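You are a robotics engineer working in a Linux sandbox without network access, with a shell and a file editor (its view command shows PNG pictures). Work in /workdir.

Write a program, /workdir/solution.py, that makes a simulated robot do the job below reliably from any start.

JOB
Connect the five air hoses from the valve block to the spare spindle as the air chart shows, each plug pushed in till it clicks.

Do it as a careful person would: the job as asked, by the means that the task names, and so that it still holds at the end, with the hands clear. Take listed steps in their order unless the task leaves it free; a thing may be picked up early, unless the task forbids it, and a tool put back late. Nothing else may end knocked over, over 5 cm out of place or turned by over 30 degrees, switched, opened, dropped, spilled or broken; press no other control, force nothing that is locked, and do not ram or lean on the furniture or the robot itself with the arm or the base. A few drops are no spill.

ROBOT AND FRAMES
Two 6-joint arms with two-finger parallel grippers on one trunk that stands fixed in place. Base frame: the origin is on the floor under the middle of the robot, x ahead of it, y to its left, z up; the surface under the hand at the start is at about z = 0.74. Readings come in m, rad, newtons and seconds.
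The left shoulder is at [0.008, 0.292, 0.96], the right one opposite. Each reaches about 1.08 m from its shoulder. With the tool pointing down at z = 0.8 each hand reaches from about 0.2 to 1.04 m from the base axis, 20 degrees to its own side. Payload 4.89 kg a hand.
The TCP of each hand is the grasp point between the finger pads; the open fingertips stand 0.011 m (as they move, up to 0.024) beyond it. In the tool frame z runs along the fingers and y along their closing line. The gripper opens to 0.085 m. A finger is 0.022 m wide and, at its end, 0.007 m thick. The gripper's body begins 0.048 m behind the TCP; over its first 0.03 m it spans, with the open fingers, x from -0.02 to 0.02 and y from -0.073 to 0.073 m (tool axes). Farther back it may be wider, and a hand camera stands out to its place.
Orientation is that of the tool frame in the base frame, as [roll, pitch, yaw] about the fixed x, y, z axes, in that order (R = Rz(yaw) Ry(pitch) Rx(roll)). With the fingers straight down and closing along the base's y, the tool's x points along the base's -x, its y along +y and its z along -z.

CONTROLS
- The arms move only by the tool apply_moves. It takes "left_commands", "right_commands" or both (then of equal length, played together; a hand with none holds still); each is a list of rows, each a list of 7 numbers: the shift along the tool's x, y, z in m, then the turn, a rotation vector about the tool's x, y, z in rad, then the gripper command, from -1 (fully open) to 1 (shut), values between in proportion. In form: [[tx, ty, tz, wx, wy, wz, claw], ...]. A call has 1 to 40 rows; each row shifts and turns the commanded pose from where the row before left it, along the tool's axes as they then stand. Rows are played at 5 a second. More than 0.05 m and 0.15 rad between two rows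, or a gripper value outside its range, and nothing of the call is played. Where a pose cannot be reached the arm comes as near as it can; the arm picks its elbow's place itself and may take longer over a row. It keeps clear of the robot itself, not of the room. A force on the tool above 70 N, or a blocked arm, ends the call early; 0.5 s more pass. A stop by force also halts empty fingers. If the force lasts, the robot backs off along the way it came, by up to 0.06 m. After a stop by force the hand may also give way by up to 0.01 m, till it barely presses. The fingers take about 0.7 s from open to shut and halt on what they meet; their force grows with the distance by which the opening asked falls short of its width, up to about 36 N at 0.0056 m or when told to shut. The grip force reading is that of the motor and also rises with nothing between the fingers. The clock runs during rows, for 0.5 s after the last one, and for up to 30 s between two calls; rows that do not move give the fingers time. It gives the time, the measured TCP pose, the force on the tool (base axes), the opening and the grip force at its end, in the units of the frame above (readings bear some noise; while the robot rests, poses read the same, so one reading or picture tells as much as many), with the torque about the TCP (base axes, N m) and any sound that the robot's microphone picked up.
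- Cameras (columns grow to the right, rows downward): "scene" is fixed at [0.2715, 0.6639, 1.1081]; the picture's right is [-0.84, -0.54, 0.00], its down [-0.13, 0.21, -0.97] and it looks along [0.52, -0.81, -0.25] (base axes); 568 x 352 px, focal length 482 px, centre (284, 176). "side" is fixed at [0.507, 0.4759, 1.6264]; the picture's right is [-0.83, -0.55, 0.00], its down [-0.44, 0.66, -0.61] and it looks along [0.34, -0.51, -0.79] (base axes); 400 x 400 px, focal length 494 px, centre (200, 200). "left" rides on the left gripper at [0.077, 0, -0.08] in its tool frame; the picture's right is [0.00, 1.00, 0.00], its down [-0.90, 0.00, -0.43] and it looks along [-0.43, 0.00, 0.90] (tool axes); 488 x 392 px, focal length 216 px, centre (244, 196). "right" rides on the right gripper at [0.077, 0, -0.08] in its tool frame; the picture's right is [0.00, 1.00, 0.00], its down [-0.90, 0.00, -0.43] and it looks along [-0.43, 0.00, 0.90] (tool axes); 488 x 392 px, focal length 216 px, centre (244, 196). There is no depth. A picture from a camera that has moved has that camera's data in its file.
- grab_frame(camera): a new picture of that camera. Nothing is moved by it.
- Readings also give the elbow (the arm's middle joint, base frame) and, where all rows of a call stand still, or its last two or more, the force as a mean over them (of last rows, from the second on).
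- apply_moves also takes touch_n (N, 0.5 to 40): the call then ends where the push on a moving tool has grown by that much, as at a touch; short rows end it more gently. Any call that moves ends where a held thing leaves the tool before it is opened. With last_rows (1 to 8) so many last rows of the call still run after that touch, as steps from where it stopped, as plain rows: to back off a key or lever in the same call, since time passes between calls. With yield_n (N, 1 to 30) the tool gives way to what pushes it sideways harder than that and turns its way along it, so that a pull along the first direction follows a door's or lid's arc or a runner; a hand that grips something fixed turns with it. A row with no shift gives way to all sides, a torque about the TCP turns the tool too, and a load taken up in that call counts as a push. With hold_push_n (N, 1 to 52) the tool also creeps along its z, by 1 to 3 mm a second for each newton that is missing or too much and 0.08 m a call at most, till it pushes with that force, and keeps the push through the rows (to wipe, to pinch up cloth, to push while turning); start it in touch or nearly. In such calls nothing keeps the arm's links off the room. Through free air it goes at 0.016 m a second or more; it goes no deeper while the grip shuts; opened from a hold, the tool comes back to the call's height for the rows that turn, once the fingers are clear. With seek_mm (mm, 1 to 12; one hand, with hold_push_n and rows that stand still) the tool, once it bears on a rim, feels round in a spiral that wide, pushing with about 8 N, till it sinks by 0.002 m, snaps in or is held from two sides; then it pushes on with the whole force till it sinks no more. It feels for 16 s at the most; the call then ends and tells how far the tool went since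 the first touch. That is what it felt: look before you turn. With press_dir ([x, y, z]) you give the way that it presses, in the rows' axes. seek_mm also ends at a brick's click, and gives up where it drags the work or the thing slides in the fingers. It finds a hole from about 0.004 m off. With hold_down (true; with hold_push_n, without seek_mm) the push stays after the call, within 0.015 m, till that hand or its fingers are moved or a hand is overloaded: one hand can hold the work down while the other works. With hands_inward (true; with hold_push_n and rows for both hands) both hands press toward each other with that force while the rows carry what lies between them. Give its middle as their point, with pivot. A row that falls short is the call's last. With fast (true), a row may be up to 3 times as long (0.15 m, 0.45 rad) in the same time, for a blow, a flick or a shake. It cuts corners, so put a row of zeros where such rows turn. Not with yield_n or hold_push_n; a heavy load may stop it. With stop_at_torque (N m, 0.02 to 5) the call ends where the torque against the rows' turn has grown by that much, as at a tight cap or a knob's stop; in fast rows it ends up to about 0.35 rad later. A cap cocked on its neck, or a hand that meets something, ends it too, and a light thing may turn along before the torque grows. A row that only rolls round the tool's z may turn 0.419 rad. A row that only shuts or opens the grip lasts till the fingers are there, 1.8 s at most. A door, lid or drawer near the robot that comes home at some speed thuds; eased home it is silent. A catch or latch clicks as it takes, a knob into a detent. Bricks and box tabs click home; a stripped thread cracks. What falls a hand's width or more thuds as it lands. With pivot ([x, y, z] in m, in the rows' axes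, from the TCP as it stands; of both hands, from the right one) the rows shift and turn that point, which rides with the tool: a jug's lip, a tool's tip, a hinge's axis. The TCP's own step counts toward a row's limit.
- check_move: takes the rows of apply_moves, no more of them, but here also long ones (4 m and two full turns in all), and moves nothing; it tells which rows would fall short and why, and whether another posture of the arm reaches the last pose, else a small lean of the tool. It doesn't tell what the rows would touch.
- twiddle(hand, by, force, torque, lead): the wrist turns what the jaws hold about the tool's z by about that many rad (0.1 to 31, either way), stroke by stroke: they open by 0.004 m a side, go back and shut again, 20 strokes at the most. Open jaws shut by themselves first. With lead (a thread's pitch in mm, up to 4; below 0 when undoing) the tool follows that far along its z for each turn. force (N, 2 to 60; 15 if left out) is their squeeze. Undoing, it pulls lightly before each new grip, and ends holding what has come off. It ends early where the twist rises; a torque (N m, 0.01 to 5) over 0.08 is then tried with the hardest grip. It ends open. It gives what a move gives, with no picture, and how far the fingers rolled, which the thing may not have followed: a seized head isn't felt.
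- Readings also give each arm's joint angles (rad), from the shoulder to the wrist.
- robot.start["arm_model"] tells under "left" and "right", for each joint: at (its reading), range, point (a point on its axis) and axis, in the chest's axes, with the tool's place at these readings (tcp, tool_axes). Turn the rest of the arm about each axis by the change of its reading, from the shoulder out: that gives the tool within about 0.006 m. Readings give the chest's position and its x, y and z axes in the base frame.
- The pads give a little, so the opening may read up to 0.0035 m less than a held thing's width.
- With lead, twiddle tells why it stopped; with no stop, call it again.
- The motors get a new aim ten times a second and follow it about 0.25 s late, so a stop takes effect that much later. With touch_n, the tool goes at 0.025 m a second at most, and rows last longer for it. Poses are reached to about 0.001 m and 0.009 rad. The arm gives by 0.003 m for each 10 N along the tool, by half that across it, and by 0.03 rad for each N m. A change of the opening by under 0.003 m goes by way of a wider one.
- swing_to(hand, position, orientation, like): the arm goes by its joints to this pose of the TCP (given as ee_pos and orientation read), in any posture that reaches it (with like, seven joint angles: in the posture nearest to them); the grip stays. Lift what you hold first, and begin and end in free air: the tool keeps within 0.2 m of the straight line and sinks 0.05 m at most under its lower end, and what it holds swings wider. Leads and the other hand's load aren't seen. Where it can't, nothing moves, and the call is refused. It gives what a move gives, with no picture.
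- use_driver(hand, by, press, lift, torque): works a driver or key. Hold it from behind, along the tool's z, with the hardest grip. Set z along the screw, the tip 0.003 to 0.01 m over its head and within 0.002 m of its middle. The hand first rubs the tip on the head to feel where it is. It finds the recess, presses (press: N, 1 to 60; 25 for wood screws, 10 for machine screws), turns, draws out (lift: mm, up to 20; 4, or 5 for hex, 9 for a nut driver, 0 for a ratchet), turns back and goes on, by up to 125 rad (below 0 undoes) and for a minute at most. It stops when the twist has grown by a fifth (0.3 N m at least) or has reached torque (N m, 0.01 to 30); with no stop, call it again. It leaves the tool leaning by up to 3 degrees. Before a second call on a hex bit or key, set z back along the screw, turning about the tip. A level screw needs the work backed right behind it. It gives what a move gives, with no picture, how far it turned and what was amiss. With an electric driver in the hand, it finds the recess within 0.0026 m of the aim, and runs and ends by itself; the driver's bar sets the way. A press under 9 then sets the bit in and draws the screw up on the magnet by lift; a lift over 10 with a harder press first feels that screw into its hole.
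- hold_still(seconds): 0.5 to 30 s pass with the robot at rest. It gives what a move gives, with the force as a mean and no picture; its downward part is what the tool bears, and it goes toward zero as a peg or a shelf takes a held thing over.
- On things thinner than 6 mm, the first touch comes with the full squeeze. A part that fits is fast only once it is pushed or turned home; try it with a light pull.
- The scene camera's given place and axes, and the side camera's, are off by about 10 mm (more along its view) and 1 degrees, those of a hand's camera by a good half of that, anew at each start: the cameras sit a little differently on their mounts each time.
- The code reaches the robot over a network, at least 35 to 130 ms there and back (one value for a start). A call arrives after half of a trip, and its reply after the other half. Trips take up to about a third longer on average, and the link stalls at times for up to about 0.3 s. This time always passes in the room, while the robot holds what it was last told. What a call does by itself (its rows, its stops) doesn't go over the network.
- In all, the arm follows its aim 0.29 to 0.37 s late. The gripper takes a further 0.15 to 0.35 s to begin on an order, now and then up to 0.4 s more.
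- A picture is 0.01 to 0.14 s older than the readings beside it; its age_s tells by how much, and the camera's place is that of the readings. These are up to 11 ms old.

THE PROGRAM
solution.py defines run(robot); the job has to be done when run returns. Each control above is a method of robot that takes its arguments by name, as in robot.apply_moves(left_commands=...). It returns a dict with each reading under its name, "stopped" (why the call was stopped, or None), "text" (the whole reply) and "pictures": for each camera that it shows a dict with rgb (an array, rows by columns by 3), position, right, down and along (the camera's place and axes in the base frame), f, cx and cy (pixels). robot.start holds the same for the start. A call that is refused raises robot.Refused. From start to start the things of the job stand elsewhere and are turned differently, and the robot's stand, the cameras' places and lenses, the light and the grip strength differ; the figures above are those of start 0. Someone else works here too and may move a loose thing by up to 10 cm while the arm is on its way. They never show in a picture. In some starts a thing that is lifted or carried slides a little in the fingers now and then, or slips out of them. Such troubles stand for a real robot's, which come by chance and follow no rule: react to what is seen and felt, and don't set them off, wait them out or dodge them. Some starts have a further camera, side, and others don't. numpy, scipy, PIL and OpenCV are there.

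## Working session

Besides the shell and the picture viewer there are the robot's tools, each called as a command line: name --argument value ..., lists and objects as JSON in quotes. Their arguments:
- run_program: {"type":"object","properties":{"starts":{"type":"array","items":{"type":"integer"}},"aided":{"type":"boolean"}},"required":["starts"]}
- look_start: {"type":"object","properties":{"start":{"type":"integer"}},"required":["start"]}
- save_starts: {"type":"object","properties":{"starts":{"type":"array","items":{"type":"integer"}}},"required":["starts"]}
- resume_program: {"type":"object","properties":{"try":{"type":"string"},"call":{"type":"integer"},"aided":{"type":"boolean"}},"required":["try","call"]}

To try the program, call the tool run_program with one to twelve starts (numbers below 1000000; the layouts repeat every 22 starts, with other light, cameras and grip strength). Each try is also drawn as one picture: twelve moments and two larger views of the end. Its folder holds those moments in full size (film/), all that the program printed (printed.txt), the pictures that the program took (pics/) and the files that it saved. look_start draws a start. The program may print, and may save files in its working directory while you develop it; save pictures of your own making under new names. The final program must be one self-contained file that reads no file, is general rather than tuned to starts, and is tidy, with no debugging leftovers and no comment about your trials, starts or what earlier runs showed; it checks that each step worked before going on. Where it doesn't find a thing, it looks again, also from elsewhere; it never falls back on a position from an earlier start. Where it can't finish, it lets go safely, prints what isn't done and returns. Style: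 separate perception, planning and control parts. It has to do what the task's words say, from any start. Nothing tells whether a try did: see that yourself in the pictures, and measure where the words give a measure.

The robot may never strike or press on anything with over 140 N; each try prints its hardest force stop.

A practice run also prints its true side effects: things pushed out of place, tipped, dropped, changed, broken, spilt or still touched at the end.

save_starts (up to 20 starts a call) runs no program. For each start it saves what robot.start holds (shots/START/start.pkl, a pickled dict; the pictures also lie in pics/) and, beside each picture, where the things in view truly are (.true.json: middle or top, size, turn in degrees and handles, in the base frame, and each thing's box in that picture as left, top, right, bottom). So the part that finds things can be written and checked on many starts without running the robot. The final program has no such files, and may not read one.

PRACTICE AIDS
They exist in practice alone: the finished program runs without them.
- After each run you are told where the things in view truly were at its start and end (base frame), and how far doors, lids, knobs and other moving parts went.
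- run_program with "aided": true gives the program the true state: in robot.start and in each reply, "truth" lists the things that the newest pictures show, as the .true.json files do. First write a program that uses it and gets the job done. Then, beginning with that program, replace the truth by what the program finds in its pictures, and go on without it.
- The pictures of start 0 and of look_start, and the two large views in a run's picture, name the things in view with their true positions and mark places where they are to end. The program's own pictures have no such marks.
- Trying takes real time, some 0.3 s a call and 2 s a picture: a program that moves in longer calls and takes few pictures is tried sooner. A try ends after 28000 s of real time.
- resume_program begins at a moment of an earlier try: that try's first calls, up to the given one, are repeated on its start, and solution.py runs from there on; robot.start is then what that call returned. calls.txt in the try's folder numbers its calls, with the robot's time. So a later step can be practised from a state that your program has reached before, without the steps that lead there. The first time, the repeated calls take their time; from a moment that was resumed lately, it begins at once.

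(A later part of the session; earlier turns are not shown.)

View /workdir/runs/018_start84/film.png

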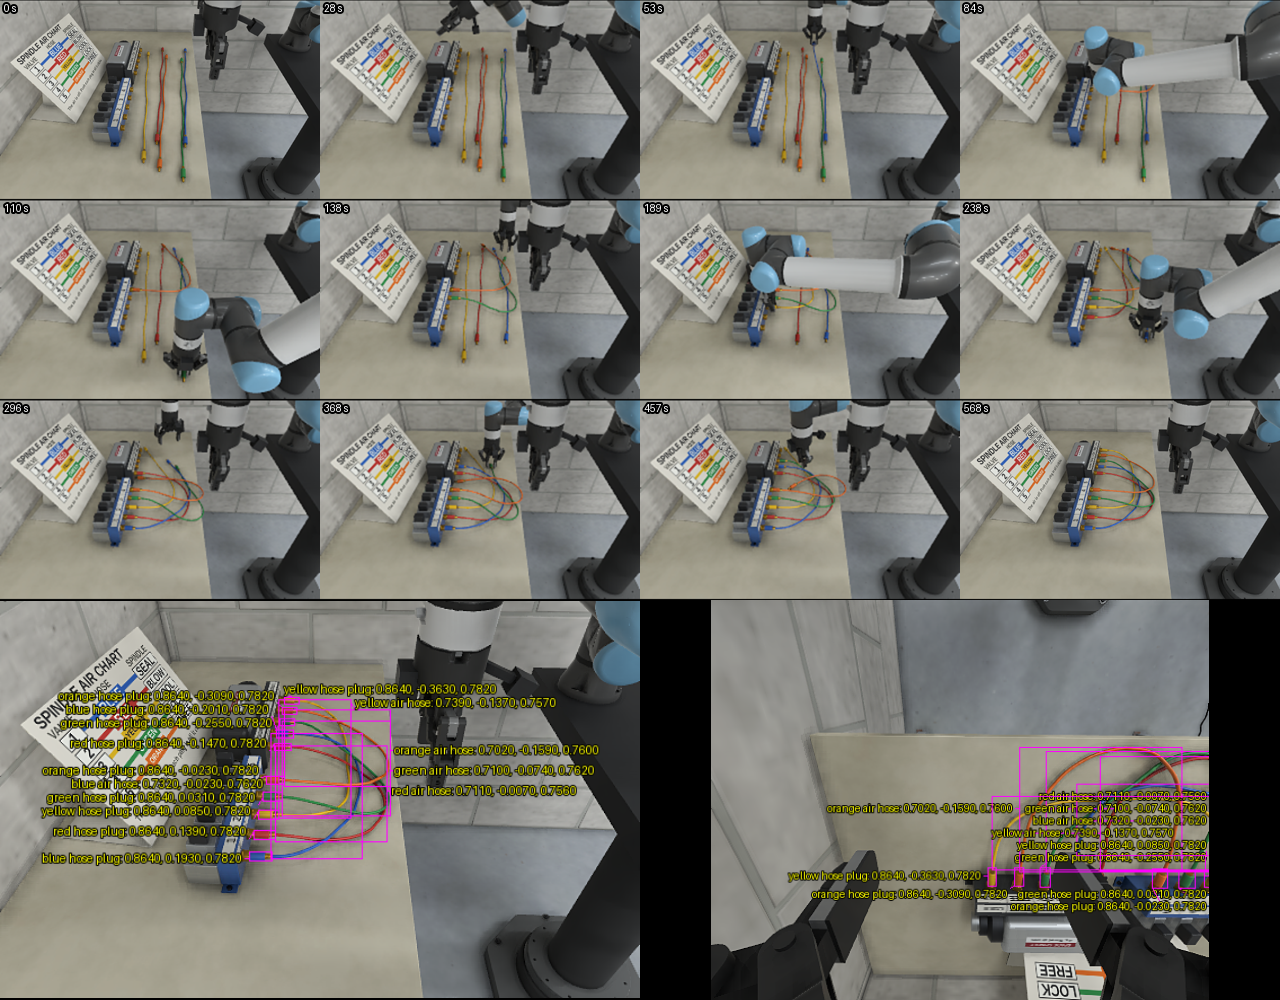

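```bash
cd /workdir; cat build.sh; wc -l src/*.py; cat src/a_base.py src/b_percep.py
```

```text
cd /workdir; cat src/a_base.py src/b_percep.py src/b2_chart.py src/b3_plugs.py src/c_plan.py src/d_control.py src/e_job.py src/z_debug.py > solution.py; python3 -m pyflakes solution.py 2>/dev/null; python3 -c "import solution"
  148 src/a_base.py
   79 src/b2_chart.py
  178 src/b3_plugs.py
  179 src/b_percep.py
  236 src/c_plan.py
  161 src/d_control.py
   24 src/e_collect.py
  325 src/e_job.py
   41 src/z_debug.py
 1371 total
"""Connect five air hoses from the valve block to the spare spindle as the air chart shows.

The hand cameras find both rows of ports (which also calibrates their mounts) and read the chart.
Then one plug at a time is found, freed if it is hemmed in, gripped by its sleeve and pushed into
its port till it clicks. At the end all plugs are looked over.
"""
from collections import Counter, defaultdict
from contextlib import contextmanager
from dataclasses import dataclass, replace
from functools import cached_property, lru_cache
from itertools import permutations, product

import cv2
import numpy as np
from scipy import fft, ndimage
from scipy.optimize import least_squares
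from scipy.spatial.transform import Rotation

# Sizes of the parts, in metres.
TABLE_Z = 0.74
PORT_PITCH, PORT_HEIGHT, PORT_LENGTH = 0.054, 0.042, 0.0145
PORT_RADIUS, BORE_RADIUS = 0.0105, 0.0046
BLOCK_HALF_WIDTH, BLOCK_HEIGHT, BLOCK_DEPTH, FLANGE = 0.14, 0.081, 0.12, 0.022
LABEL_HEIGHT = 0.0675
SLEEVE_RADIUS, SLEEVE_HALF = 0.008, 0.013
STEM_RADIUS, STEM_LENGTH, STEM_END = 0.0037, 0.0155, 0.0285
FERRULE_RADIUS, FERRULE_END = 0.005, -0.0245
HOSE_RADIUS, HOSE_LENGTH = 0.003, 0.59
BENCH_FRONT, BENCH_SIDE = 0.29, 0.43  # from a block's middle port to the bench's edges
GRIP_SETBACK = 0.0035  # behind the sleeve's middle, so that the pads stay off the port
MAX_OPENING, FINGER_HALF_WIDTH, FINGER_THICKNESS, FINGER_END = 0.085, 0.011, 0.008, 0.0242
ARM_STIFFNESS = 4000.0  # N/m

# Hues in degrees, once a picture is balanced so that the table is grey. Brass counts as yellow.
HUES = {"red": -1.0, "orange": 19.0, "yellow": 47.0, "green": 143.0, "blue": 224.0}
SIDE = {"left": 1.0, "right": -1.0}
OTHER = {"left": "right", "right": "left"}
UP = np.array([0.0, 0.0, 1.0])
STILL = [0.0] * 6


class Failure(Exception):
    """A step that could not be done."""


# ======================================================================================
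# Geometry
# ======================================================================================

def turn(axis, angle):
    return Rotation.from_euler(axis, angle).as_matrix()


def wrap(angle):
    return (angle + np.pi) % (2 * np.pi) - np.pi


def box_distance(points, low, high):
    outside = np.maximum(low - points, points - high)
    return np.linalg.norm(np.maximum(outside, 0), axis=-1) + np.minimum(outside.max(axis=-1), 0)


def tool_axes(heading=0.0, pitch=0.0, roll=0.0, spin=0.0):
    """Fingers down and camera facing `heading`; `pitch` swings the fingers ahead, `roll` to the left."""
    return turn("z", heading) @ turn("x", roll) @ turn("y", -pitch) @ turn("z", spin) @ np.diag([-1.0, 1.0, -1.0])


@dataclass
class Pose:
    p: np.ndarray
    R: np.ndarray

    @staticmethod
    def level(position, heading):
        return Pose(np.array(position, float), turn("z", heading))

    @property
    def heading(self):
        return np.arctan2(self.R[1, 0], self.R[0, 0])

    def __matmul__(self, other):
        return Pose(self.p + self.R @ other.p, self.R @ other.R)

    def inverse(self):
        return Pose(-self.R.T @ self.p, self.R.T)

    def at(self, points):
        """Points given in this frame, in the parent frame."""
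        return self.p + np.asarray(points, float) @ self.R.T

    def local(self, points):
        """Points given in the parent frame, in this frame."""
        return (np.asarray(points, float) - self.p) @ self.R

    def shifted(self, shift):
        return Pose(self.p + shift, self.R)

    def withdrawn(self, distance):
        """A tool's pose drawn back along its fingers."""
        return self.shifted(-distance * self.R[:, 2])


@dataclass
class Block:
    """A row of five ports. Its frame lies in the middle port's mouth, x pointing into it."""
    frame: Pose

    def port(self, index):
        """Ports count from the left, seen from the front."""
        return Pose(self.frame.at([0, (2 - index) * PORT_PITCH, 0]), self.frame.R)

    @property
    def mouths(self):
        return np.array([self.port(i).p for i in range(5)])

    @property
    def table_z(self):
        return self.frame.p[2] - PORT_HEIGHT

    def from_edge(self, point):
        """How far inside the bench's front edge a point lies."""
        return self.frame.local(point)[0] + BENCH_FRONT

    @property
    def outlines(self):
        """The corners of boxes around the body, its foot and each port."""
        def box(x0, y, half_width, z0, z1):
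            return self.frame.at(list(product((x0, BLOCK_DEPTH), (y - half_width, y + half_width), (z0, z1))))

        foot, rim = -PORT_HEIGHT, PORT_RADIUS + 0.001
        return [box(PORT_LENGTH - 0.002, 0, BLOCK_HALF_WIDTH + 0.002, foot, foot + BLOCK_HEIGHT),
                box(PORT_LENGTH - 0.002, 0, BLOCK_HALF_WIDTH + FLANGE + 0.002, foot, foot + 0.008),
                *(box(-0.001, place * PORT_PITCH, rim, -rim, rim) for place in range(-2, 3))]

    def distance(self, points):
        """How far points lie from the block, its flanges, its ports and what stands on it."""
        q = self.frame.local(points) + [0, 0, PORT_HEIGHT]

        def box(front, half_width, top, bottom=-1):
            return box_distance(q, [front, -half_width, bottom], [1, half_width, top])

        return np.min([box(PORT_LENGTH, BLOCK_HALF_WIDTH, BLOCK_HEIGHT),
                       box(PORT_LENGTH, BLOCK_HALF_WIDTH + FLANGE, 0.012),
                       box(0.04, BLOCK_HALF_WIDTH + FLANGE, 0.115),
                       box(0, 2 * PORT_PITCH + PORT_RADIUS, PORT_HEIGHT + PORT_RADIUS, PORT_HEIGHT - PORT_RADIUS)],
                      axis=0)


# ======================================================================================
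# Perception: cameras and colours
# ======================================================================================

class Camera:
    """What is known of a hand camera: its mount on the tool and the colour it gives the table."""

    def __init__(self, picture, tool):
        axes = np.column_stack([picture["right"], picture["down"], picture["along"]])
        self.nominal = tool.inverse() @ Pose(np.array(picture["position"]), Rotation.from_matrix(axes).as_matrix())
        self.error = np.zeros(6)
        self.table_colour = None
        self.K = np.array([[picture["f"], 0, picture["cx"] - 0.5], [0, picture["f"], picture["cy"] - 0.5], [0, 0, 1]])

    @property
    def mount(self):
        return self.nominal @ Pose(self.error[:3], Rotation.from_rotvec(self.error[3:]).as_matrix())

    def tool_to_see(self, point, axes, distance, above_axis):
        """The tool pose that shows `point` that many radians above the middle of the picture."""
        sight = axes @ self.mount.R @ [0, -np.sin(above_axis), np.cos(above_axis)]
        return Pose(point - distance * sight - axes @ self.mount.p, axes)


class View:
    """A picture of a hand camera with the tool pose at which it was taken."""

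    def __init__(self, rgb, tool, camera):
        self.rgb, self.tool, self.camera = np.asarray(rgb, np.float32)[..., :3], tool, camera

    @property
    def eye(self):
        return self.tool @ self.camera.mount

    @property
    def balanced(self):
        return self.rgb / self.camera.table_colour

    @cached_property
    def colours(self):
        return colour_maps(self.balanced)

    def project(self, points):
        q = self.eye.local(points) @ self.camera.K.T
        return q[..., :2] / np.maximum(q[..., 2:], 1e-3)

    def unwarp(self, image, origin, column_step, row_step, size):
        """The image laid onto a plane in the room; `size` is (columns, rows)."""
        eye = self.eye
        H = self.camera.K @ eye.R.T @ np.column_stack([column_step, row_step, origin - eye.p])
        return cv2.warpPerspective(image, H, size, flags=cv2.INTER_LINEAR | cv2.WARP_INVERSE_MAP)

    def above_fingers(self):
        """The part of the picture that the gripper never hides."""
        mask = np.zeros(self.rgb.shape[:2], np.float32)
        mask[:int(self.camera.K[1, 2] + 0.1 * self.camera.K[1, 1])] = 1
        return mask


def ramp(values, low, high):
    return np.clip((values - low) / (high - low), 0, 1)


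def table_colour(view, frame, half_size):
    """The median colour of a patch of the table."""
    steps = np.linspace(-1, 1, 40)
    patch = frame.at([[half_size[0] * a, half_size[1] * b, 0] for a in steps for b in steps])
    u, v = np.round(view.project(patch)).astype(int).T
    inside = (u >= 0) & (u < view.rgb.shape[1]) & (v >= 0) & (v < view.above_fingers()[:, 0].sum())
    return np.median(view.rgb[v[inside], u[inside]], axis=0) if inside.sum() > 100 else None


def colour_maps(balanced):
    """For each hose colour, how much each pixel is of it, from 0 to 1."""
    r, g, b = np.moveaxis(cv2.GaussianBlur(balanced, (0, 0), 0.6), 2, 0)
    across, along = 0.866 * (g - b), r - (g + b) / 2
    hue = np.degrees(np.arctan2(across, along))
    saturation = np.hypot(across, along) / (np.maximum(np.maximum(r, g), b) + 0.1)
    gaps = {name: np.abs((hue - value + 180) % 360 - 180) for name, value in HUES.items()}
    maps = {}
    for name, gap in gaps.items():
        rival = np.min([other for key, other in gaps.items() if key != name], axis=0)
        faint = {"yellow": 0.28, "green": 0.13}.get(name, 0.21)
        maps[name] = (ramp(rival - gap, -4, 4) * ramp(gap, 40, 28) * ramp(saturation, faint, faint + 0.2)
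                      ).astype(np.float32)
    return maps


# ======================================================================================
# Perception: the ports
# ======================================================================================

def find_blocks(views):
    """Rough poses of the blue and the black row of brass ports, with how clearly each was seen."""
    step, origin, size = 0.002, np.array([0.5, -0.8, TABLE_Z + PORT_HEIGHT]), (800, 320)
    found = {"valve": (0.0, None), "spindle": (0.0, None)}
    for view in views:
        maps, usable = view.colours, view.above_fingers()
        dark = ramp(view.balanced.max(axis=2), 0.7, 0.5) * (1 - maps["blue"])
        layers = np.dstack([maps["yellow"] + maps["orange"], maps["blue"], dark]) * usable[..., None]
        flat = view.unwarp(layers.astype(np.float32), origin, [0, step, 0], [step, 0, 0], size)
        flat = cv2.GaussianBlur(flat, (0, 0), 0.005 / step)
        for heading in np.radians(np.arange(-30, 31, 1.5)):
            def along_row(layer, place):
                shift = place * PORT_PITCH / step * np.array([np.cos(heading), -np.sin(heading)])
                return cv2.warpAffine(flat[..., layer], np.column_stack([np.eye(2), -shift]), size)

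            rings = np.array([along_row(0, place) for place in range(-2, 3)])
            gaps = np.arange(-1.5, 2)
            brass = (rings.mean(axis=0) + rings.min(axis=0)) / 2 - np.mean([along_row(0, g) for g in gaps], axis=0)
            for name, layer in (("valve", 1), ("spindle", 2)):
                score = brass * np.mean([along_row(layer, g) for g in gaps], axis=0)
                row, column = np.unravel_index(score.argmax(), score.shape)
                if score[row, column] > found[name][0]:
                    position = origin + step * np.array([row, column, 0]) - [0.006, 0, 0]
                    found[name] = (score[row, column], Block(Pose.level(position, heading)))
    return found


def find_bore(view, port, search):
    """The pixel of a port's dark bore, looked for within `search` of where it should be."""
    step = 0.0004
    half, margin = int(0.8 * PORT_RADIUS / step), int(search / step)
    radius = step * np.hypot(*np.mgrid[-half:half + 1, -half:half + 1])
    ring = ramp(radius, BORE_RADIUS - 0.001, BORE_RADIUS + 0.001) - 1
    ring = (ring - ring[radius < half * step].mean()) * (radius < half * step)
    r, g, b = np.moveaxis(view.balanced, 2, 0)
    reach = half + margin
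    patch = view.unwarp(((r + g) / 2 - b).astype(np.float32), port.at([0, -reach * step, -reach * step]),
                        port.R[:, 1] * step, port.R[:, 2] * step, (2 * reach + 1,) * 2)
    if patch.std() < 0.03:
        return None
    score = np.nan_to_num(cv2.matchTemplate(patch, ring.astype(np.float32), cv2.TM_CCOEFF_NORMED,
                                            mask=(radius < half * step).astype(np.float32)), posinf=0, neginf=0)
    strength = cv2.matchTemplate(patch, ring.astype(np.float32), cv2.TM_CCORR) / (ring ** 2).sum()
    score[strength < 0.12] = 0
    row, column = np.unravel_index(score.argmax(), score.shape)
    if score[row, column] < 0.85 or not (0 < row < 2 * margin and 0 < column < 2 * margin):
        return None
    row, column = peak(score, row, column)
    return view.project(port.at([0, (column - margin) * step, (row - margin) * step]))


def peak(score, row, column):
    """A maximum's place between the pixels."""
    def offset(before, here, after):
        return np.clip(0.5 * (before - after) / min(before - 2 * here + after, -1e-9), -0.5, 0.5)

    return (row + offset(*score[row - 1:row + 2, column]), column + offset(*score[row, column - 1:column + 2]))


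def calibrate(views, block):
    """Fit a block's pose and the mount of the camera to the bores seen in its views.

    Returns the block and whether the fit can be trusted.
    """
    camera = views[0].camera
    for search in (0.022, 0.008, 0.003):
        sightings = [(view, index, find_bore(view, block.port(index), search)) for view in views for index in range(5)]
        sightings = [sighting for sighting in sightings if sighting[2] is not None]
        if len(sightings) < 8:
            return block, False

        def misfit(x):
            camera.error = x[:6]
            mouths = Block(Pose.level(x[6:9], x[9])).mouths
            pixels = np.ravel([view.project(mouths[index]) - pixel for view, index, pixel in sightings])
            return np.r_[pixels / 0.15, x[:3] / 0.005, x[3:6] / 0.012]

        fit = least_squares(misfit, np.r_[camera.error, block.frame.p, block.frame.heading],
                            loss="soft_l1", x_scale=1e-3)
        errors = 0.15 * np.linalg.norm(misfit(fit.x)[:-6].reshape(-1, 2), axis=1)
        block = Block(Pose.level(fit.x[6:9], fit.x[9]))
    good = [sighting for sighting, error in zip(sightings, errors) if error < 0.7]
    trusted = len({index for _, index, _ in good}) == 5 and len({id(view) for view, _, _ in good}) >= 4
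    print("calib", len(sightings), len(good), np.median(errors).round(3), fit.x.round(4), (np.sqrt(np.diag(np.linalg.inv(fit.jac.T @ fit.jac)))*1e3).round(2))  # DEBUG
    return block, trusted and len(good) >= 14
```

```bash
cd /workdir; cat src/b2_chart.py src/b3_plugs.py
```

```text
# ======================================================================================
# Perception: the chart
# ======================================================================================

def colour_bars(colour_map):
    """The end pixels of the longest level bars in a colour map."""
    mask = cv2.morphologyEx((colour_map > 0.3).astype(np.uint8), cv2.MORPH_CLOSE, np.ones((3, 31), np.uint8))
    labels, count = ndimage.label(mask, np.ones((3, 3)))
    bars = []
    for box, label in zip(ndimage.find_objects(labels), range(1, count + 1)):
        rows, columns = np.nonzero(labels[box] == label)
        if columns.max() > max(40, 2 * rows.max()):
            ends = [(end, rows[np.abs(columns - end) <= 3].mean()) for end in (0, columns.max())]
            bars.append(np.array(ends) + [box[1].start, box[0].start])
    return sorted(bars, key=lambda ends: ends[0, 0] - ends[1, 0])[:3]


def find_chart(upright):
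    """The colours of the chart's lines, and the map from (bar lengths, lines) to the picture's pixels."""
    maps = colour_maps(upright)
    grid = np.array([(end, line) for line in range(5) for end in (0, 1)], float)
    best = (3.0, None, None)
    for bars in product(*(colour_bars(maps[colour]) for colour in HUES)):
        order = np.argsort([ends[:, 1].mean() for ends in bars])
        pixels = np.concatenate([bars[i] for i in order])
        H, _ = cv2.findHomography(grid, pixels)
        if H is not None:
            error = np.abs(cv2.perspectiveTransform(grid[None], H)[0] - pixels).max()
            if error < best[0]:
                best = (error, [list(HUES)[i] for i in order], H)
    return best[1:]


def port_labels(view, block):
    """The lettering above each of a block's ports."""
    step, size = 0.0004, (120, 42)
    grey = view.rgb.mean(axis=2)
    corner = [PORT_LENGTH, size[0] / 2 * step, LABEL_HEIGHT - PORT_HEIGHT + size[1] / 2 * step]
    labels = []
    for index in range(5):
        cell = view.unwarp(grey, block.port(index).at(corner), -step * block.frame.R[:, 1], -step * UP, size)
        rows, columns = np.nonzero(cell <= (np.percentile(cell, 75) + cell.min()) / 2)
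        labels.append(cell[max(rows.min() - 3, 0):rows.max() + 4, max(columns.min() - 4, 0):columns.max() + 5])
    return labels


def chart_cells(grey, H, middle):
    """The five cells of one column of the chart, with some of their surroundings."""
    cell = np.array([[1 / 290, 0, middle - 90 / 290], [0, 1 / 56, -32 / 56], [0, 0, 1]])
    return [cv2.warpPerspective(grey, H @ np.array([[1, 0, 0], [0, 1, line], [0, 0, 1]]) @ cell, (180, 64),
                                flags=cv2.INTER_CUBIC | cv2.WARP_INVERSE_MAP) for line in range(5)]


def pair_labels(cells, labels):
    """For each cell the index of the label with the same lettering; None if that isn't clear."""
    def likeness(cell, label):
        return max(cv2.matchTemplate(cv2.pyrDown(cell), cv2.resize(label, None, fx=wide, fy=high),
                                     cv2.TM_CCOEFF_NORMED).max()
                   for wide in np.arange(0.4, 0.61, 0.02) for high in (0.44, 0.51, 0.58, 0.65))

    table = np.array([[likeness(cell, label) for label in labels] for cell in cells])
    (second, _), (first, order) = sorted((table[range(5), order].sum(), order) for order in permutations(range(5)))[-2:]
    DBG.append((cells, labels, table[range(5), order].round(2), round(float(first - second), 2)))  # DEBUG
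    return order if first - second > 0.1 and table[range(5), order].min() > 0.5 else None


def read_chart(view, labels):
    """For each block, the index of the port of each colour; None if the chart can't be read."""
    upright = np.ascontiguousarray(view.balanced[::-1, ::-1], np.float32)
    colours, H = find_chart(upright)
    if H is None:
        return None
    orders = {name: pair_labels(chart_cells(upright.mean(axis=2), H, middle), labels[name])
              for name, middle in (("valve", -0.125), ("spindle", 1.21))}
    if None in orders.values():
        return None
    return {name: dict(zip(colours, order)) for name, order in orders.items()}


# ======================================================================================
# Perception: plugs and hoses
# ======================================================================================

@dataclass
class Plug:
    """A loose plug and how well it was seen. With a score of 0, the pose is where its hose is lost to sight."""
    pose: Pose
    score: float

    @property
    def in_sight(self):
        return self.score > 0.45

    @property
    def covered(self):
        return self.score < 0.65


class Ground:
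    """The colours of a view laid onto a level plane around a frame, with the blocks blanked out."""

    def __init__(self, view, blocks, frame, half_size, step):
        self.frame, self.step = frame, step
        self.half = np.round(np.array(half_size) / step).astype(int)
        clear = np.ones(view.rgb.shape[:2], np.float32)
        for block in blocks:
            for outline in block.outlines:
                if view.eye.local(outline)[:, 2].min() > 0.01:
                    cv2.fillConvexPoly(clear, cv2.convexHull(np.round(view.project(outline)).astype(np.int32)), 0)

        def flat(image):
            return view.unwarp(image * clear, self.point(0, 0), frame.R[:, 0] * step, frame.R[:, 1] * step,
                               tuple(2 * self.half + 1))

        self.seen = flat(1)
        self.layers = {colour: flat(layer) for colour, layer in view.colours.items()}
        self.brass = self.layers["yellow"] + self.layers["orange"]
        self.cluttered = np.minimum(sum(self.layers.values()), 1)

    @cached_property
    def plugs(self):
        """For each colour, the likely places of its plugs."""
        return {colour: match_plugs(self, colour, np.radians(np.arange(0, 360, 15))) for colour in HUES}

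    @cached_property
    def tall(self):
        """The part of the clutter that is plugs, which stand higher than hoses."""
        points, tall = self.point(*np.indices(self.seen.shape)), np.zeros_like(self.seen)
        for colour, matches in self.plugs.items():
            for plug in (plug for plug in matches if plug.score > 0.5):
                near = box_distance(plug.pose.local(points), [FERRULE_END, 0, 0], [STEM_END - 0.006, 0, 0]) < 0.011
                tall = np.maximum(tall, near * np.minimum(self.layers[colour] + self.brass, 1))
        return tall

    def point(self, row, column):
        return self.frame.at(self.step * np.stack([column - self.half[0], row - self.half[1], 0 * row], axis=-1))

    def sample(self, layer, points):
        q = self.frame.local(points)[..., :2] / self.step + self.half
        return ndimage.map_coordinates(layer, [q[..., 1], q[..., 0]], order=1)


@lru_cache(maxsize=None)
def plug_filters(heading, step, shape):
    """The spectra of filters for the layers of a plug's own colour and of brass; a plug in full view gives about 1."""
    v, u = np.meshgrid(*(step * size * fft.fftfreq(size) for size in shape), indexing="ij")
    x, y = u * np.cos(heading) + v * np.sin(heading), v * np.cos(heading) - u * np.sin(heading)

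    def box(start, end, half_width):
        return ramp(np.minimum(np.minimum(x - start, end - x), half_width - np.abs(y)), -step, step)

    def mean_of(area):
        return (area / area.sum()).astype(np.float32)

    sleeve = box(-SLEEVE_HALF, SLEEVE_HALF, SLEEVE_RADIUS)
    around = box(-SLEEVE_HALF - 0.006, SLEEVE_HALF + 0.006, SLEEVE_RADIUS + 0.005) - np.maximum(sleeve, box(-1, 1, 0.006))
    metal = box(SLEEVE_HALF, STEM_END, STEM_RADIUS) + box(FERRULE_END, -SLEEVE_HALF, FERRULE_RADIUS)
    flanks = sleeve - box(-SLEEVE_HALF, SLEEVE_HALF, HOSE_RADIUS) * 0.7
    behind, ahead = box(-0.044, -0.032, HOSE_RADIUS), box(0.034, 0.042, 0.01)
    own = 0.75 * (mean_of(flanks) - mean_of(np.maximum(around, 0))) + 0.12 * mean_of(behind) - 0.5 * mean_of(ahead)
    return np.conj(fft.rfft2([own, 0.13 * mean_of(metal)]))


def match_plugs(ground, colour, headings):
    """The likely plugs of this colour, the best first; x points from the sleeve's middle to the tip."""
    rows, columns = ground.seen.shape
    shape = tuple(fft.next_fast_len(size + int(0.046 / ground.step), real=True) for size in (rows, columns))
    spectra = fft.rfft2([ground.layers[colour], ground.brass], shape)
    scores = [fft.irfft2((spectra * plug_filters(heading, ground.step, shape)).sum(axis=0), shape)[:rows, :columns]
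              for heading in headings]
    best, which = np.max(scores, axis=0), np.argmax(scores, axis=0)
    tops = (best == ndimage.maximum_filter(best, int(0.05 / ground.step))) & (best > 0.3)
    found = [Plug(Pose.level(ground.point(r, c), ground.frame.heading + headings[which[r, c]]), best[r, c])
             for r, c in zip(*np.nonzero(tops))]
    return sorted(found, key=lambda plug: -plug.score)


def refine_plug(view, blocks, colour, plug, search):
    """The plug as it is seen within `search` of where it is thought to be."""
    for step, margin, headings in ((0.0015, search, np.radians(np.arange(0, 360, 10))),
                                   (0.0005, 0.003, np.radians(np.arange(-10, 11, 2)))):
        found = match_plugs(Ground(view, blocks, plug.pose, [0.046 + margin] * 2, step), colour, headings)
        plug = found[0] if found else Plug(plug.pose, 0.0)
    return plug


def plug_again(view, blocks, colour, plug):
    """A plug in a closer view. If hoses hide it there, it keeps its pose; None if it has gone."""
    seen = refine_plug(view, blocks, colour, plug, 0.02)
    print("  close", round(float(seen.score), 2), plug.pose.local(seen.pose.p), round(wrap(seen.pose.heading - plug.pose.heading), 2))  # DEBUG
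    if not seen.covered:
        return seen if abs(np.sin(seen.pose.heading - plug.pose.heading)) < 0.5 else None
    sleeve = Ground(view, blocks, plug.pose, (SLEEVE_HALF, SLEEVE_RADIUS), 0.001)
    print("  hidden", sleeve.cluttered.mean(), sleeve.layers[colour].mean())  # DEBUG
    return Plug(plug.pose, 0.5) if sleeve.cluttered.mean() > 0.55 else None


def sleeve_shift(view, colour, plug):
    """How far along its axis a plug is from where it should be; None if no sleeve of this colour is there."""
    ground = Ground(view, [], plug, (0.04, 0.007), 0.0005)
    x = (np.arange(ground.seen.shape[1]) - ground.half[0]) * ground.step
    flanks = ground.layers[colour][[0, 1, 2, 3, -4, -3, -2, -1]].mean(axis=0)
    sleeve = ndimage.uniform_filter1d(flanks, int(0.014 / ground.step))
    sleeve[np.abs(x + 0.006) > 0.016] = 0
    inside = np.argmax(sleeve - 10 * np.abs(x + 0.004))
    behind = np.nonzero(flanks[:inside] < 0.6 * sleeve[inside])[0]
    if sleeve[inside] < 0.5 or len(behind) == 0:
        return None
    eye = plug.local(view.eye.p)
    return x[behind[-1]] + SLEEVE_HALF + 0.0047 * abs((eye[0] + SLEEVE_HALF) / eye[2])


def trace_hose(ground, colour, place, course):
    """Frames along a hose from this place on, 6 mm apart, x pointing back."""
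    frames, seen, doubt = [], 0, 0
    while doubt < 6 and len(frames) * 0.006 < HOSE_LENGTH:
        courses = course + np.radians(np.arange(-30, 31, 3))
        ways = np.column_stack([np.cos(courses), np.sin(courses), 0 * courses])
        colouring = ground.sample(ground.layers[colour], place + np.linspace(0.004, 0.02, 9)[:, None, None] * ways)
        course = np.average(courses, weights=np.exp(12 * colouring.mean(axis=0) - 4 * (courses - course) ** 2))
        place = place + 0.006 * np.array([np.cos(course), np.sin(course), 0])
        frames.append(Pose.level(place, wrap(course + np.pi)))
        if ground.sample(ground.layers[colour], place[None])[0] > 0.4:
            seen, doubt = len(frames), 0
        else:
            doubt += 1 - 0.7 * ground.sample(ground.cluttered, place[None])[0]
    return frames[:seen]


def plug_with_hose(ground, colour, plug):
    """The plug and the frames along its hose. Which way round a covered plug lies, its hose tells."""
    turns = (0, np.pi) if plug.in_sight and plug.covered else (0,)
    plugs = [Plug(plug.pose @ Pose.level([0, 0, 0], angle), plug.score) for angle in turns]
    hoses = [trace_hose(ground, colour, way.pose.at([FERRULE_END * way.in_sight, 0, 0]), way.pose.heading + np.pi)
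             for way in plugs]
    return max(zip(plugs, hoses), key=lambda pair: len(pair[1]))


def centre_on_hose(ground, colour, frame):
    """The frame shifted sideways onto the hose; None if the hose isn't there."""
    across = np.arange(-0.015, 0.015, 0.0005)
    points = frame.at([[[x, y, 0] for y in across] for x in (-0.005, 0, 0.005)])
    profile = ndimage.gaussian_filter1d(ground.sample(ground.layers[colour], points).mean(axis=0), 4, mode="constant")
    return Pose(frame.at([0, across[profile.argmax()], 0]), frame.R) if profile.max() > 0.4 else None


def hose_ends(ground, colour):
    """Where the longest piece of a hose in view is lost to sight, x pointing onward."""
    labels, count = ndimage.label(ground.layers[colour] > 0.5)
    if count == 0:
        return []
    piece = np.argwhere(labels == 1 + np.bincount(labels.ravel())[1:].argmax())
    seed = ground.point(*piece[len(piece) // 2])
    trails = sorted((trace_hose(ground, colour, seed, course) for course in np.arange(0, 2 * np.pi, np.pi / 4)), key=len)
    return [Plug(Pose.level(trail[-1].p, wrap(trail[-1].heading + np.pi)), 0.0) for trail in trails[-4:] if len(trail) > 3]
```

```bash
cd /workdir; cat src/c_plan.py src/d_control.py
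```

```text
# ======================================================================================
# Planning
# ======================================================================================

class Reach:
    """The kinematics of one arm, from the robot's own model of it."""

    def __init__(self, model, chest):
        self.home, self.limits = np.array(model["at"]), np.array(model["range"])
        self.points, self.axes = chest.at(model["point"]), np.array(model["axis"]) @ chest.R.T
        tool_turn = Rotation.from_matrix(np.array(model["tool_axes"]).T)
        self.tool = chest @ Pose(np.array(model["tcp"]), tool_turn.as_matrix())

    def forward(self, angles):
        """The tool's pose and each joint's place and axis."""
        link, points, axes = Pose(np.zeros(3), np.eye(3)), [], []
        for point, axis, change in zip(self.points, self.axes, angles - self.home):
            points.append(link.at(point))
            axes.append(link.R @ axis)
            R = cv2.Rodrigues(axis * change)[0]
            link = link @ Pose(point - R @ point, R)
        return link @ self.tool, np.array(points), np.array(axes)

    def joint_places(self, tool):
        """Where the joints stand with the tool at this pose; None if the arm can't get there with ease."""
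        angles = self.home.copy()
        angles[-1] += (tool_heading(tool) - tool_heading(self.tool)) * self.axes[-1, 2]
        for _ in range(25):
            pose, points, axes = self.forward(angles)
            error = np.r_[tool.p - pose.p, Rotation.from_matrix(tool.R @ pose.R.T).as_rotvec()]
            if np.abs(error).max() < 1e-3:
                room = np.minimum(angles - self.limits[:, 0], self.limits[:, 1] - angles)
                return points if (room >= [0.1, 0.1, -1, 0.42, 0.1, 0.1, 0.2]).all() else None
            jacobian = np.hstack([np.cross(axes, pose.p - points), axes]).T
            change = jacobian.T @ np.linalg.solve(jacobian @ jacobian.T + 1e-4 * np.eye(6), error)
            angles += change * min(1, 0.5 / np.abs(change).max())
        return None


def tool_heading(tool):
    return np.arctan2(-tool.R[1, 0], -tool.R[0, 0])


def gripper_outline(opening):
    """Points on the outside of the gripper and its camera, in the tool frame."""
    half = opening / 2
    heights = np.arange(0, 0.12, 0.006)
    wide = np.interp(heights, [0, 0.02, 0.037, 0.051, 0.087], [*(half + np.array([0.008, 0.013, 0.015, 0.031])), 0.062])
    thick = np.interp(heights, [0.04, 0.05, 0.1, 0.11], [FINGER_HALF_WIDTH, 0.02, 0.02, 0.04])
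    fingers = [[a * x, b * y, FINGER_END - height] for height, x, y in zip(heights, thick, wide)
               for a, b in product((-1, 0, 1), repeat=2)]
    return np.array(fingers + list(product((0.06, 0.11), (-0.03, 0, 0.03), (-0.065, -0.11))))


@dataclass
class Hold:
    """A place on a plug or hose where it could be gripped; the hand would face along the frame's x."""
    frame: Pose
    radius: float
    cost: float
    for_insertion: bool = False

    @property
    def on_plug(self):
        return self.radius > HOSE_RADIUS

    @property
    def height(self):
        return SLEEVE_RADIUS if self.on_plug else HOSE_RADIUS


@dataclass
class Grasp:
    """A tool pose with the fingertips down at the table: either side of a hold or, shut, behind it as a rake."""
    hand: str
    hold: Hold
    tool: Pose
    opening: float
    cost: float
    insertion_pitch: float = None  # given if the plug can go into its port as it's then held

    @property
    def above(self):
        return self.tool.withdrawn(0.11)


@dataclass
class Insertion:
    """A plug in the fingers and the port that it goes into. Depths are those of its tip in the port."""
    port: Pose
    held: Pose

    def tool_at(self, depth):
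        return self.port @ Pose.level([depth - STEM_END, 0, 0], 0) @ self.held.inverse()

    def depth(self, tool):
        return self.port.local((tool @ self.held).at([STEM_END, 0, 0]))[0]


def holds_on(plug, hose, block):
    """The holds on a plug, if it is in sight, and along its hose, as far as they lie on the bench."""
    places = [(frame, HOSE_RADIUS, 0.05 + 0.004 * index) for index, frame in enumerate(hose) if index % 3 == 2]
    if plug.in_sight:
        parts = ((-GRIP_SETBACK, SLEEVE_RADIUS, 0.08 * plug.covered), (-0.029, FERRULE_RADIUS, 0.045),
                 (0.029, STEM_RADIUS, 0.04))
        places += [(plug.pose @ Pose.level([along, 0, 0], 0), radius, cost) for along, radius, cost in parts]
    holds = []
    for (place, radius, cost), about in product(places, (0, np.pi)):
        hold = Hold(place, radius, cost + 0.003 * about, radius == SLEEVE_RADIUS and not (about or plug.covered))
        hold.frame = Pose.level([*place.p[:2], block.table_z + hold.height], wrap(place.heading + about))
        holds.append(hold)
    return [hold for hold in holds if block.from_edge(hold.frame.p) > 0]


def pinches(hand, ground, hold, insertion_pitches):
    """The ways to grip a hold. Beside a plug, a finger may come down on a hose; opened wide, they take a bundle."""
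    leans = (list(product((0, 0.15, 0.3, -0.15), 0.12 * np.arange(-4, 5))) if hold.on_plug
             else [(0, 0), (0.15, 0), (-0.15, 0), (0, 0.1), (0, -0.1)])
    for play, reluctance in ((0.012, 0.0), (0.006, 0.006), (0.034, 0.4)):
        opening = 2 * hold.radius + play
        outer = opening / 2 + FINGER_THICKNESS
        prints = [[[x, side * y, 0] for x in np.linspace(-0.013, 0.013, 14)
                   for y in np.linspace(hold.radius + 0.0035, outer + 0.002, 7)] for side in (-1, 1)]
        clutter, tall = (ground.sample(layer, hold.frame.at(prints)).mean(axis=1).max()
                         for layer in (ground.cluttered, ground.tall))
        if clutter > 0.03 and not hold.on_plug:
            continue
        crowding = (clutter > 0.03) * (0.04 + 0.08 * clutter) + (tall > 0.03) * (0.09 + 0.6 * tall)
        for pitch, roll in leans:
            axes = tool_axes(hold.frame.heading, pitch, roll)
            raised = outer * abs(np.sin(roll)) + FINGER_HALF_WIDTH * abs(np.sin(pitch))
            if raised < hold.height + (0.001 if hold.radius == SLEEVE_RADIUS else -0.001):
                tool = Pose(hold.frame.p + ((hold.height - raised) / -axes[2, 2] - FINGER_END) * axes[:, 2], axes)
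                fit = hold.for_insertion and raised < 0.004 and pitch in insertion_pitches
                cost = hold.cost + crowding + reluctance + 0.1 * raised / hold.height + (0 if fit else 0.08)
                yield Grasp(hand, hold, tool, opening, cost, pitch if fit else None)


def rakes(hand, hold):
    """The ways to slant the shut fingers in behind a hose that lies across the robot's front."""
    beyond = hold.frame.R[:, 1] * np.sign(hold.frame.R[0, 1])
    if not hold.on_plug and beyond[0] > 0.75:
        for lean, behind in product((0.35, 0.55, 0.75), (0.008, 0.005)):
            axes = tool_axes(hold.frame.heading, roll=lean * np.sign(hold.frame.R[0, 1]))
            corner = hold.frame.p + behind * beyond - HOSE_RADIUS * UP
            tips = corner + FINGER_THICKNESS * (np.cos(lean) * beyond + np.sin(lean) * UP)
            yield Grasp(hand, hold, Pose(tips, axes).withdrawn(FINGER_END), 0.0,
                        0.23 + 0.5 * hold.cost + 0.02 * lean - 5 * behind)


class Planner:
    """Chooses grasps, leans and resting places that the arms can reach without touching anything."""

    def __init__(self, start, blocks):
        chest = Pose(np.array(start["chest position"]), np.array(start["chest axes"]).T)
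        self.reach = {hand: Reach(start["arm_model"][hand], chest) for hand in SIDE}
        self.blocks, self.taken_ports = list(blocks), []
        self.wall = min(block.frame.p[1] for block in self.blocks) - BENCH_SIDE - 0.015

    def reaches(self, hand, tool):
        if tool.at(gripper_outline(0.03))[:, 1].min() < self.wall + 0.02:
            return False
        joints = self.reach[hand].joint_places(tool)
        return joints is not None and joints[3:, 1].min() > self.wall + 0.08

    def clearance(self, tool, opening):
        """How far the gripper stays from the blocks and from the plugs and hoses that stand out of them."""
        outline = tool.at(gripper_outline(opening))
        plugs = [box_distance(port.local(outline), [-0.07, -SLEEVE_RADIUS, -0.012], [0, SLEEVE_RADIUS, SLEEVE_RADIUS])
                 for port in self.taken_ports]
        return np.min([block.distance(outline) for block in self.blocks] + plugs)

    def viewpoint(self, hand, camera, point, distance):
        """The pose from which the hand sees a point most nearly from above."""
        tools = [camera.tool_to_see(point, tool_axes(pitch=pitch), distance, 0.25) for pitch in (-0.1, 0.1, 0.3, 0.5)]
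        return next((tool for tool in tools if self.reaches(hand, tool)), tools[-1])

    def insertions(self, hand, port):
        """For each pitch of the hand that gets to the port, the insertion with the least roll about its axis."""
        found = {}
        for pitch, roll in product((0, 0.15, 0.3), -SIDE[hand] * np.array([0, 0.15, 0.3, 0.45])):
            axes = tool_axes(pitch=pitch)
            held = Pose(axes.T @ [GRIP_SETBACK, 0, 0] + [0, 0, FINGER_END - 0.007], axes.T)
            insertion = Insertion(Pose(port.p, port.R @ turn("x", roll)), held)
            if pitch not in found and self.reaches(hand, insertion.tool_at(STEM_LENGTH + 0.008).shifted(0.02 * UP)):
                found[pitch] = insertion
        return found

    def best_grasp(self, hand, ground, holds, insertion_pitches, margin, tried=()):
        """The most promising grasp that can be reached, shunning the places `tried` in vain; or None."""
        def cost(grasp):
            return grasp.cost + 0.1 * sum(np.linalg.norm(grasp.hold.frame.p - place) < 0.015 for place in tried)

        grasps = []
        for hold in holds:
            grasps += pinches(hand, ground, hold, insertion_pitches)
            if any(block.distance(hold.frame.p) < 0.045 for block in self.blocks):
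                grasps += rakes(hand, hold)
        return next((grasp for grasp in sorted(grasps, key=cost)
                     if self.clearance(grasp.tool, grasp.opening) > margin and self.reaches(hand, grasp.above)), None)

    def resting_pose(self, hand, ground, colour, plug, grasp, block, anchor):
        """Where to set the tool down so that the plug it carries lies free for `hand` in front of the block.

        `anchor` is where the hose's other end is fast, if it is.
        """
        others = ground.cluttered - ground.layers[colour] > 0.4
        room = ndimage.distance_transform_edt(~others & (ground.seen > 0.5)) * ground.step
        in_plug = plug.inverse() @ grasp.tool
        spots = block.frame.at(list(product(np.arange(-0.17, -0.075, 0.01), np.arange(-0.3, 0.305, 0.01), [0])))
        spots[:, 2] = plug.p[2]
        spots = spots[np.linalg.norm(spots - plug.p, axis=1) > 0.02]
        if anchor is not None:
            spots = spots[np.linalg.norm(spots - anchor, axis=1) < max(np.linalg.norm(plug.p - anchor), 0.5) + 0.01]
        near = np.linalg.norm(in_plug.p) < 0.08
        headings = np.clip(plug.heading, -1.9, 1.9) + np.linspace(-0.6, 0.6, 5) if near else [plug.heading]
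        ahead = plug.local(spots)[:, 0]  # a hose follows only when pulled, so a plug held from afar has to trail
        pushing = np.maximum(-ahead if near else 2 * (ahead + 0.05), 0)
        options = []
        for heading in headings:
            way = turn("z", heading)[:, 0]
            free = np.min([ground.sample(room, spots + along * way) + extra
                           for along, extra in ((-0.045, 0.02), (-0.02, 0.005), (0, 0), (0.02, 0.008))], axis=0)
            costs = (np.linalg.norm(spots - plug.p, axis=1) + pushing + 0.05 * abs(heading - plug.heading)
                     + 12 * np.maximum(0.04 - free, 0))
            options += [(cost, spot, heading) for cost, spot in zip(costs, spots)]
        for _, spot, heading in sorted(options, key=lambda option: option[0])[:900:3]:
            tool = Pose.level(spot, heading) @ in_plug
            if (block.from_edge(tool.p) > 0.04 and self.clearance(tool, grasp.opening) > 0.005
                    and abs(tool_heading(tool) - tool_heading(grasp.tool)) < 3
                    and self.reaches(grasp.hand, tool.withdrawn(0.06))
                    and self.reaches(hand, Pose(spot + 0.14 * UP, tool_axes(heading, 0.15)))):
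                return tool
        return grasp.tool


# ======================================================================================
# Control
# ======================================================================================

class Arms:
    """Moves the two hands and takes their pictures."""

    def __init__(self, robot):
        self.robot, self.state = robot, robot.start
        self.claw = {hand: 1 - 2 * min(self.opening(hand) / MAX_OPENING, 1.0) for hand in SIDE}
        self.cameras = {hand: Camera(robot.start["pictures"][hand], self.pose(hand)) for hand in SIDE}
        self.clicks = 0

    def pose(self, hand):
        return Pose(np.array(self.state[hand + "_ee_pos"]),
                    Rotation.from_euler("xyz", self.state[hand + "_orientation"]).as_matrix())

    def opening(self, hand):
        return self.state[hand + "_width"]

    def look(self, hand):
        picture = self.robot.grab_frame(camera=hand)["pictures"][hand]
        return View(picture["rgb"], self.pose(hand), self.cameras[hand])

    def set_opening(self, hand, width):
        """The fingers go to this opening with the next move."""
        self.claw[hand] = float(np.clip(1 - 2 * width / MAX_OPENING, -1, 1))

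    def grip(self, hand, width):
        self.set_opening(hand, width)
        self.play({hand: [STILL]})

    def travel(self, hand, *path, **options):
        self.travel_both({hand: path}, **options)

    def travel_both(self, paths, step=0.045, settle=0):
        """Go through the poses on straight lines, in free air."""
        rows = {hand: self._rows(self.pose(hand), path, step) for hand, path in paths.items()}
        count = max(len(steps) for steps in rows.values()) + settle
        if not self.play({hand: steps + [STILL] * (count - len(steps)) for hand, steps in rows.items()}):
            raise Failure("a move was cut short")
        if any(np.linalg.norm(self.pose(hand).p - path[-1].p) > 0.015 for hand, path in paths.items()):
            raise Failure("a pose was not reached")

    def probe(self, hand, *path, force, step=0.003):
        """Go slowly through the poses; True if something stopped the hand on the way."""
        return not self.play({hand: self._rows(self.pose(hand), path, step)}, touch_n=force)

    def play(self, rows, **options):
        """False if the rows were stopped."""
        for first in range(0, max(len(steps) for steps in rows.values()), 40):
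            commands = {hand + "_commands": [row + [self.claw[hand]] for row in steps[first:first + 40]]
                        for hand, steps in rows.items()}
            try:
                self.state = self.robot.apply_moves(**commands, **options)
            except self.robot.Refused as refusal:
                raise Failure(f"a move was refused ({refusal})") from refusal
            self.clicks += any(line.startswith("heard") and ("snap" in line or "click" in line)
                               for line in self.state["text"].splitlines())
            if self.state["stopped"]:
                return False
        return True

    @staticmethod
    def _rows(pose, path, step):
        rows = []
        for goal in path:
            shift, rotation = goal.p - pose.p, Rotation.from_matrix(pose.R.T @ goal.R).as_rotvec()
            count = int(max(np.linalg.norm(shift) / step, np.linalg.norm(rotation) / 0.14)) + 1
            for i in range(count):
                axes = pose.R @ Rotation.from_rotvec(rotation * i / count).as_matrix()
                rows.append((np.r_[axes.T @ shift, rotation] / count).tolist())
            pose = goal
        return rows


class Hand:
    """The skills of one hand with plugs."""

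    def __init__(self, arms, name):
        self.arms, self.name = arms, name

    @property
    def pose(self):
        return self.arms.pose(self.name)

    @property
    def opening(self):
        return self.arms.opening(self.name)

    def touch_down(self, grasp):
        """Go in along the fingers till they touch, and ease off; returns how far they stayed above the table."""
        arms, tool = self.arms, grasp.tool
        arms.set_opening(self.name, grasp.opening)
        arms.travel(self.name, tool.withdrawn(0.055), step=0.02, settle=2)
        arms.probe(self.name, tool.withdrawn(-0.004), force=4, step=0.005)
        short = self.pose.p[2] - tool.p[2]
        print("  short", round(short, 4))  # DEBUG
        if short > grasp.hold.height + 0.004:
            raise Failure("the fingers came down on something")
        arms.travel(self.name, tool.shifted((short + 0.0007) * UP))
        return short

    def close_on(self, grasp):
        """Grip a hold; once more a little higher, if a hose was pinched along with a sleeve."""
        short = self.touch_down(grasp)
        self.arms.grip(self.name, 0)
        if grasp.hold.for_insertion and self.opening > 2 * SLEEVE_RADIUS + 0.0008 and short < 0.004:
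            self.arms.grip(self.name, grasp.opening)
            self.arms.travel(self.name, grasp.tool.shifted(0.005 * UP), settle=1)
            self.arms.grip(self.name, 0)
        if self.opening < 0.002:
            raise Failure("the fingers shut on nothing")

    def rake(self, grasp):
        """Draw a hose out from under the ports with the shut fingers."""
        self.touch_down(grasp)
        self.arms.probe(self.name, self.pose.shifted([-0.045, 0, 0]), force=8, step=0.005)
        self.arms.travel(self.name, self.pose.shifted([0.003, 0, 0.03]), step=0.01)

    def holds_sleeve(self):
        return abs(self.opening - 2 * SLEEVE_RADIUS + 0.0004) < 0.0015

    def let_go(self):
        """Open a little and draw the fingers up and away."""
        self.arms.grip(self.name, self.opening + 0.01 if self.arms.claw[self.name] == 1 else self.opening)
        clear = self.pose.withdrawn(0.035)
        self.arms.travel(self.name, clear, clear.shifted([-0.04, 0, max(TABLE_Z + 0.16 - clear.p[2], 0)]), step=0.015)

    def set_down(self, tool):
        """Lift what is held a little, bring it to the table at this pose of the tool, and let go."""
        raised = self.pose.withdrawn(max(tool.p[2] + 0.04 - self.pose.p[2], 0))
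        self.arms.probe(self.name, raised, tool.shifted((raised.p[2] - tool.p[2]) * UP), force=12, step=0.01)
        if self.opening > 0.002:
            self.arms.probe(self.name, Pose(np.r_[self.pose.p[:2], tool.p[2] + 0.002], self.pose.R), force=4, step=0.006)
        self.let_go()

    def push_home(self, insertion):
        """Push the held plug into the port, feeling for the bore and rocking it if need be; True if it clicks."""
        arms, way, clicks = self.arms, insertion.port.R[:, 0], self.arms.clicks
        pressing = dict(hold_push_n=25, press_dir=insertion.held.R[:, 0].tolist())

        def loose():
            print("  depth", round(insertion.depth(self.pose), 4), arms.clicks != clicks, insertion.port.local((self.pose @ insertion.held).at([STEM_END, 0, 0])))  # DEBUG
            return arms.clicks == clicks and self.holds_sleeve()

        arms.probe(self.name, insertion.tool_at(STEM_LENGTH + 0.006), force=6)
        if loose() and insertion.depth(self.pose) > 0.006:
            arms.probe(self.name, self.pose.shifted(0.018 * way), force=24, step=0.002)
        if loose() and insertion.depth(self.pose) > -0.008:
            arms.play({self.name: [STILL] * 5}, seek_mm=7, **pressing)
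        if loose() and insertion.depth(self.pose) > 0.002:
            rocking = [[0.0, 0.0, 0.0, 0.0, turning, 0.0] for turning in [0] * 2 + [0.03] * 4 + [-0.03] * 8 + [0.03] * 4]
            arms.play({self.name: rocking}, pivot=insertion.held.at([STEM_END - 0.005, 0, 0]).tolist(), **pressing)
        loose()  # DEBUG
        load = np.dot(arms.state[self.name + "_wrist_force"], way)
        if load < -8:
            arms.travel(self.name, self.pose.shifted(load / ARM_STIFFNESS * way))
        return arms.clicks > clicks
```

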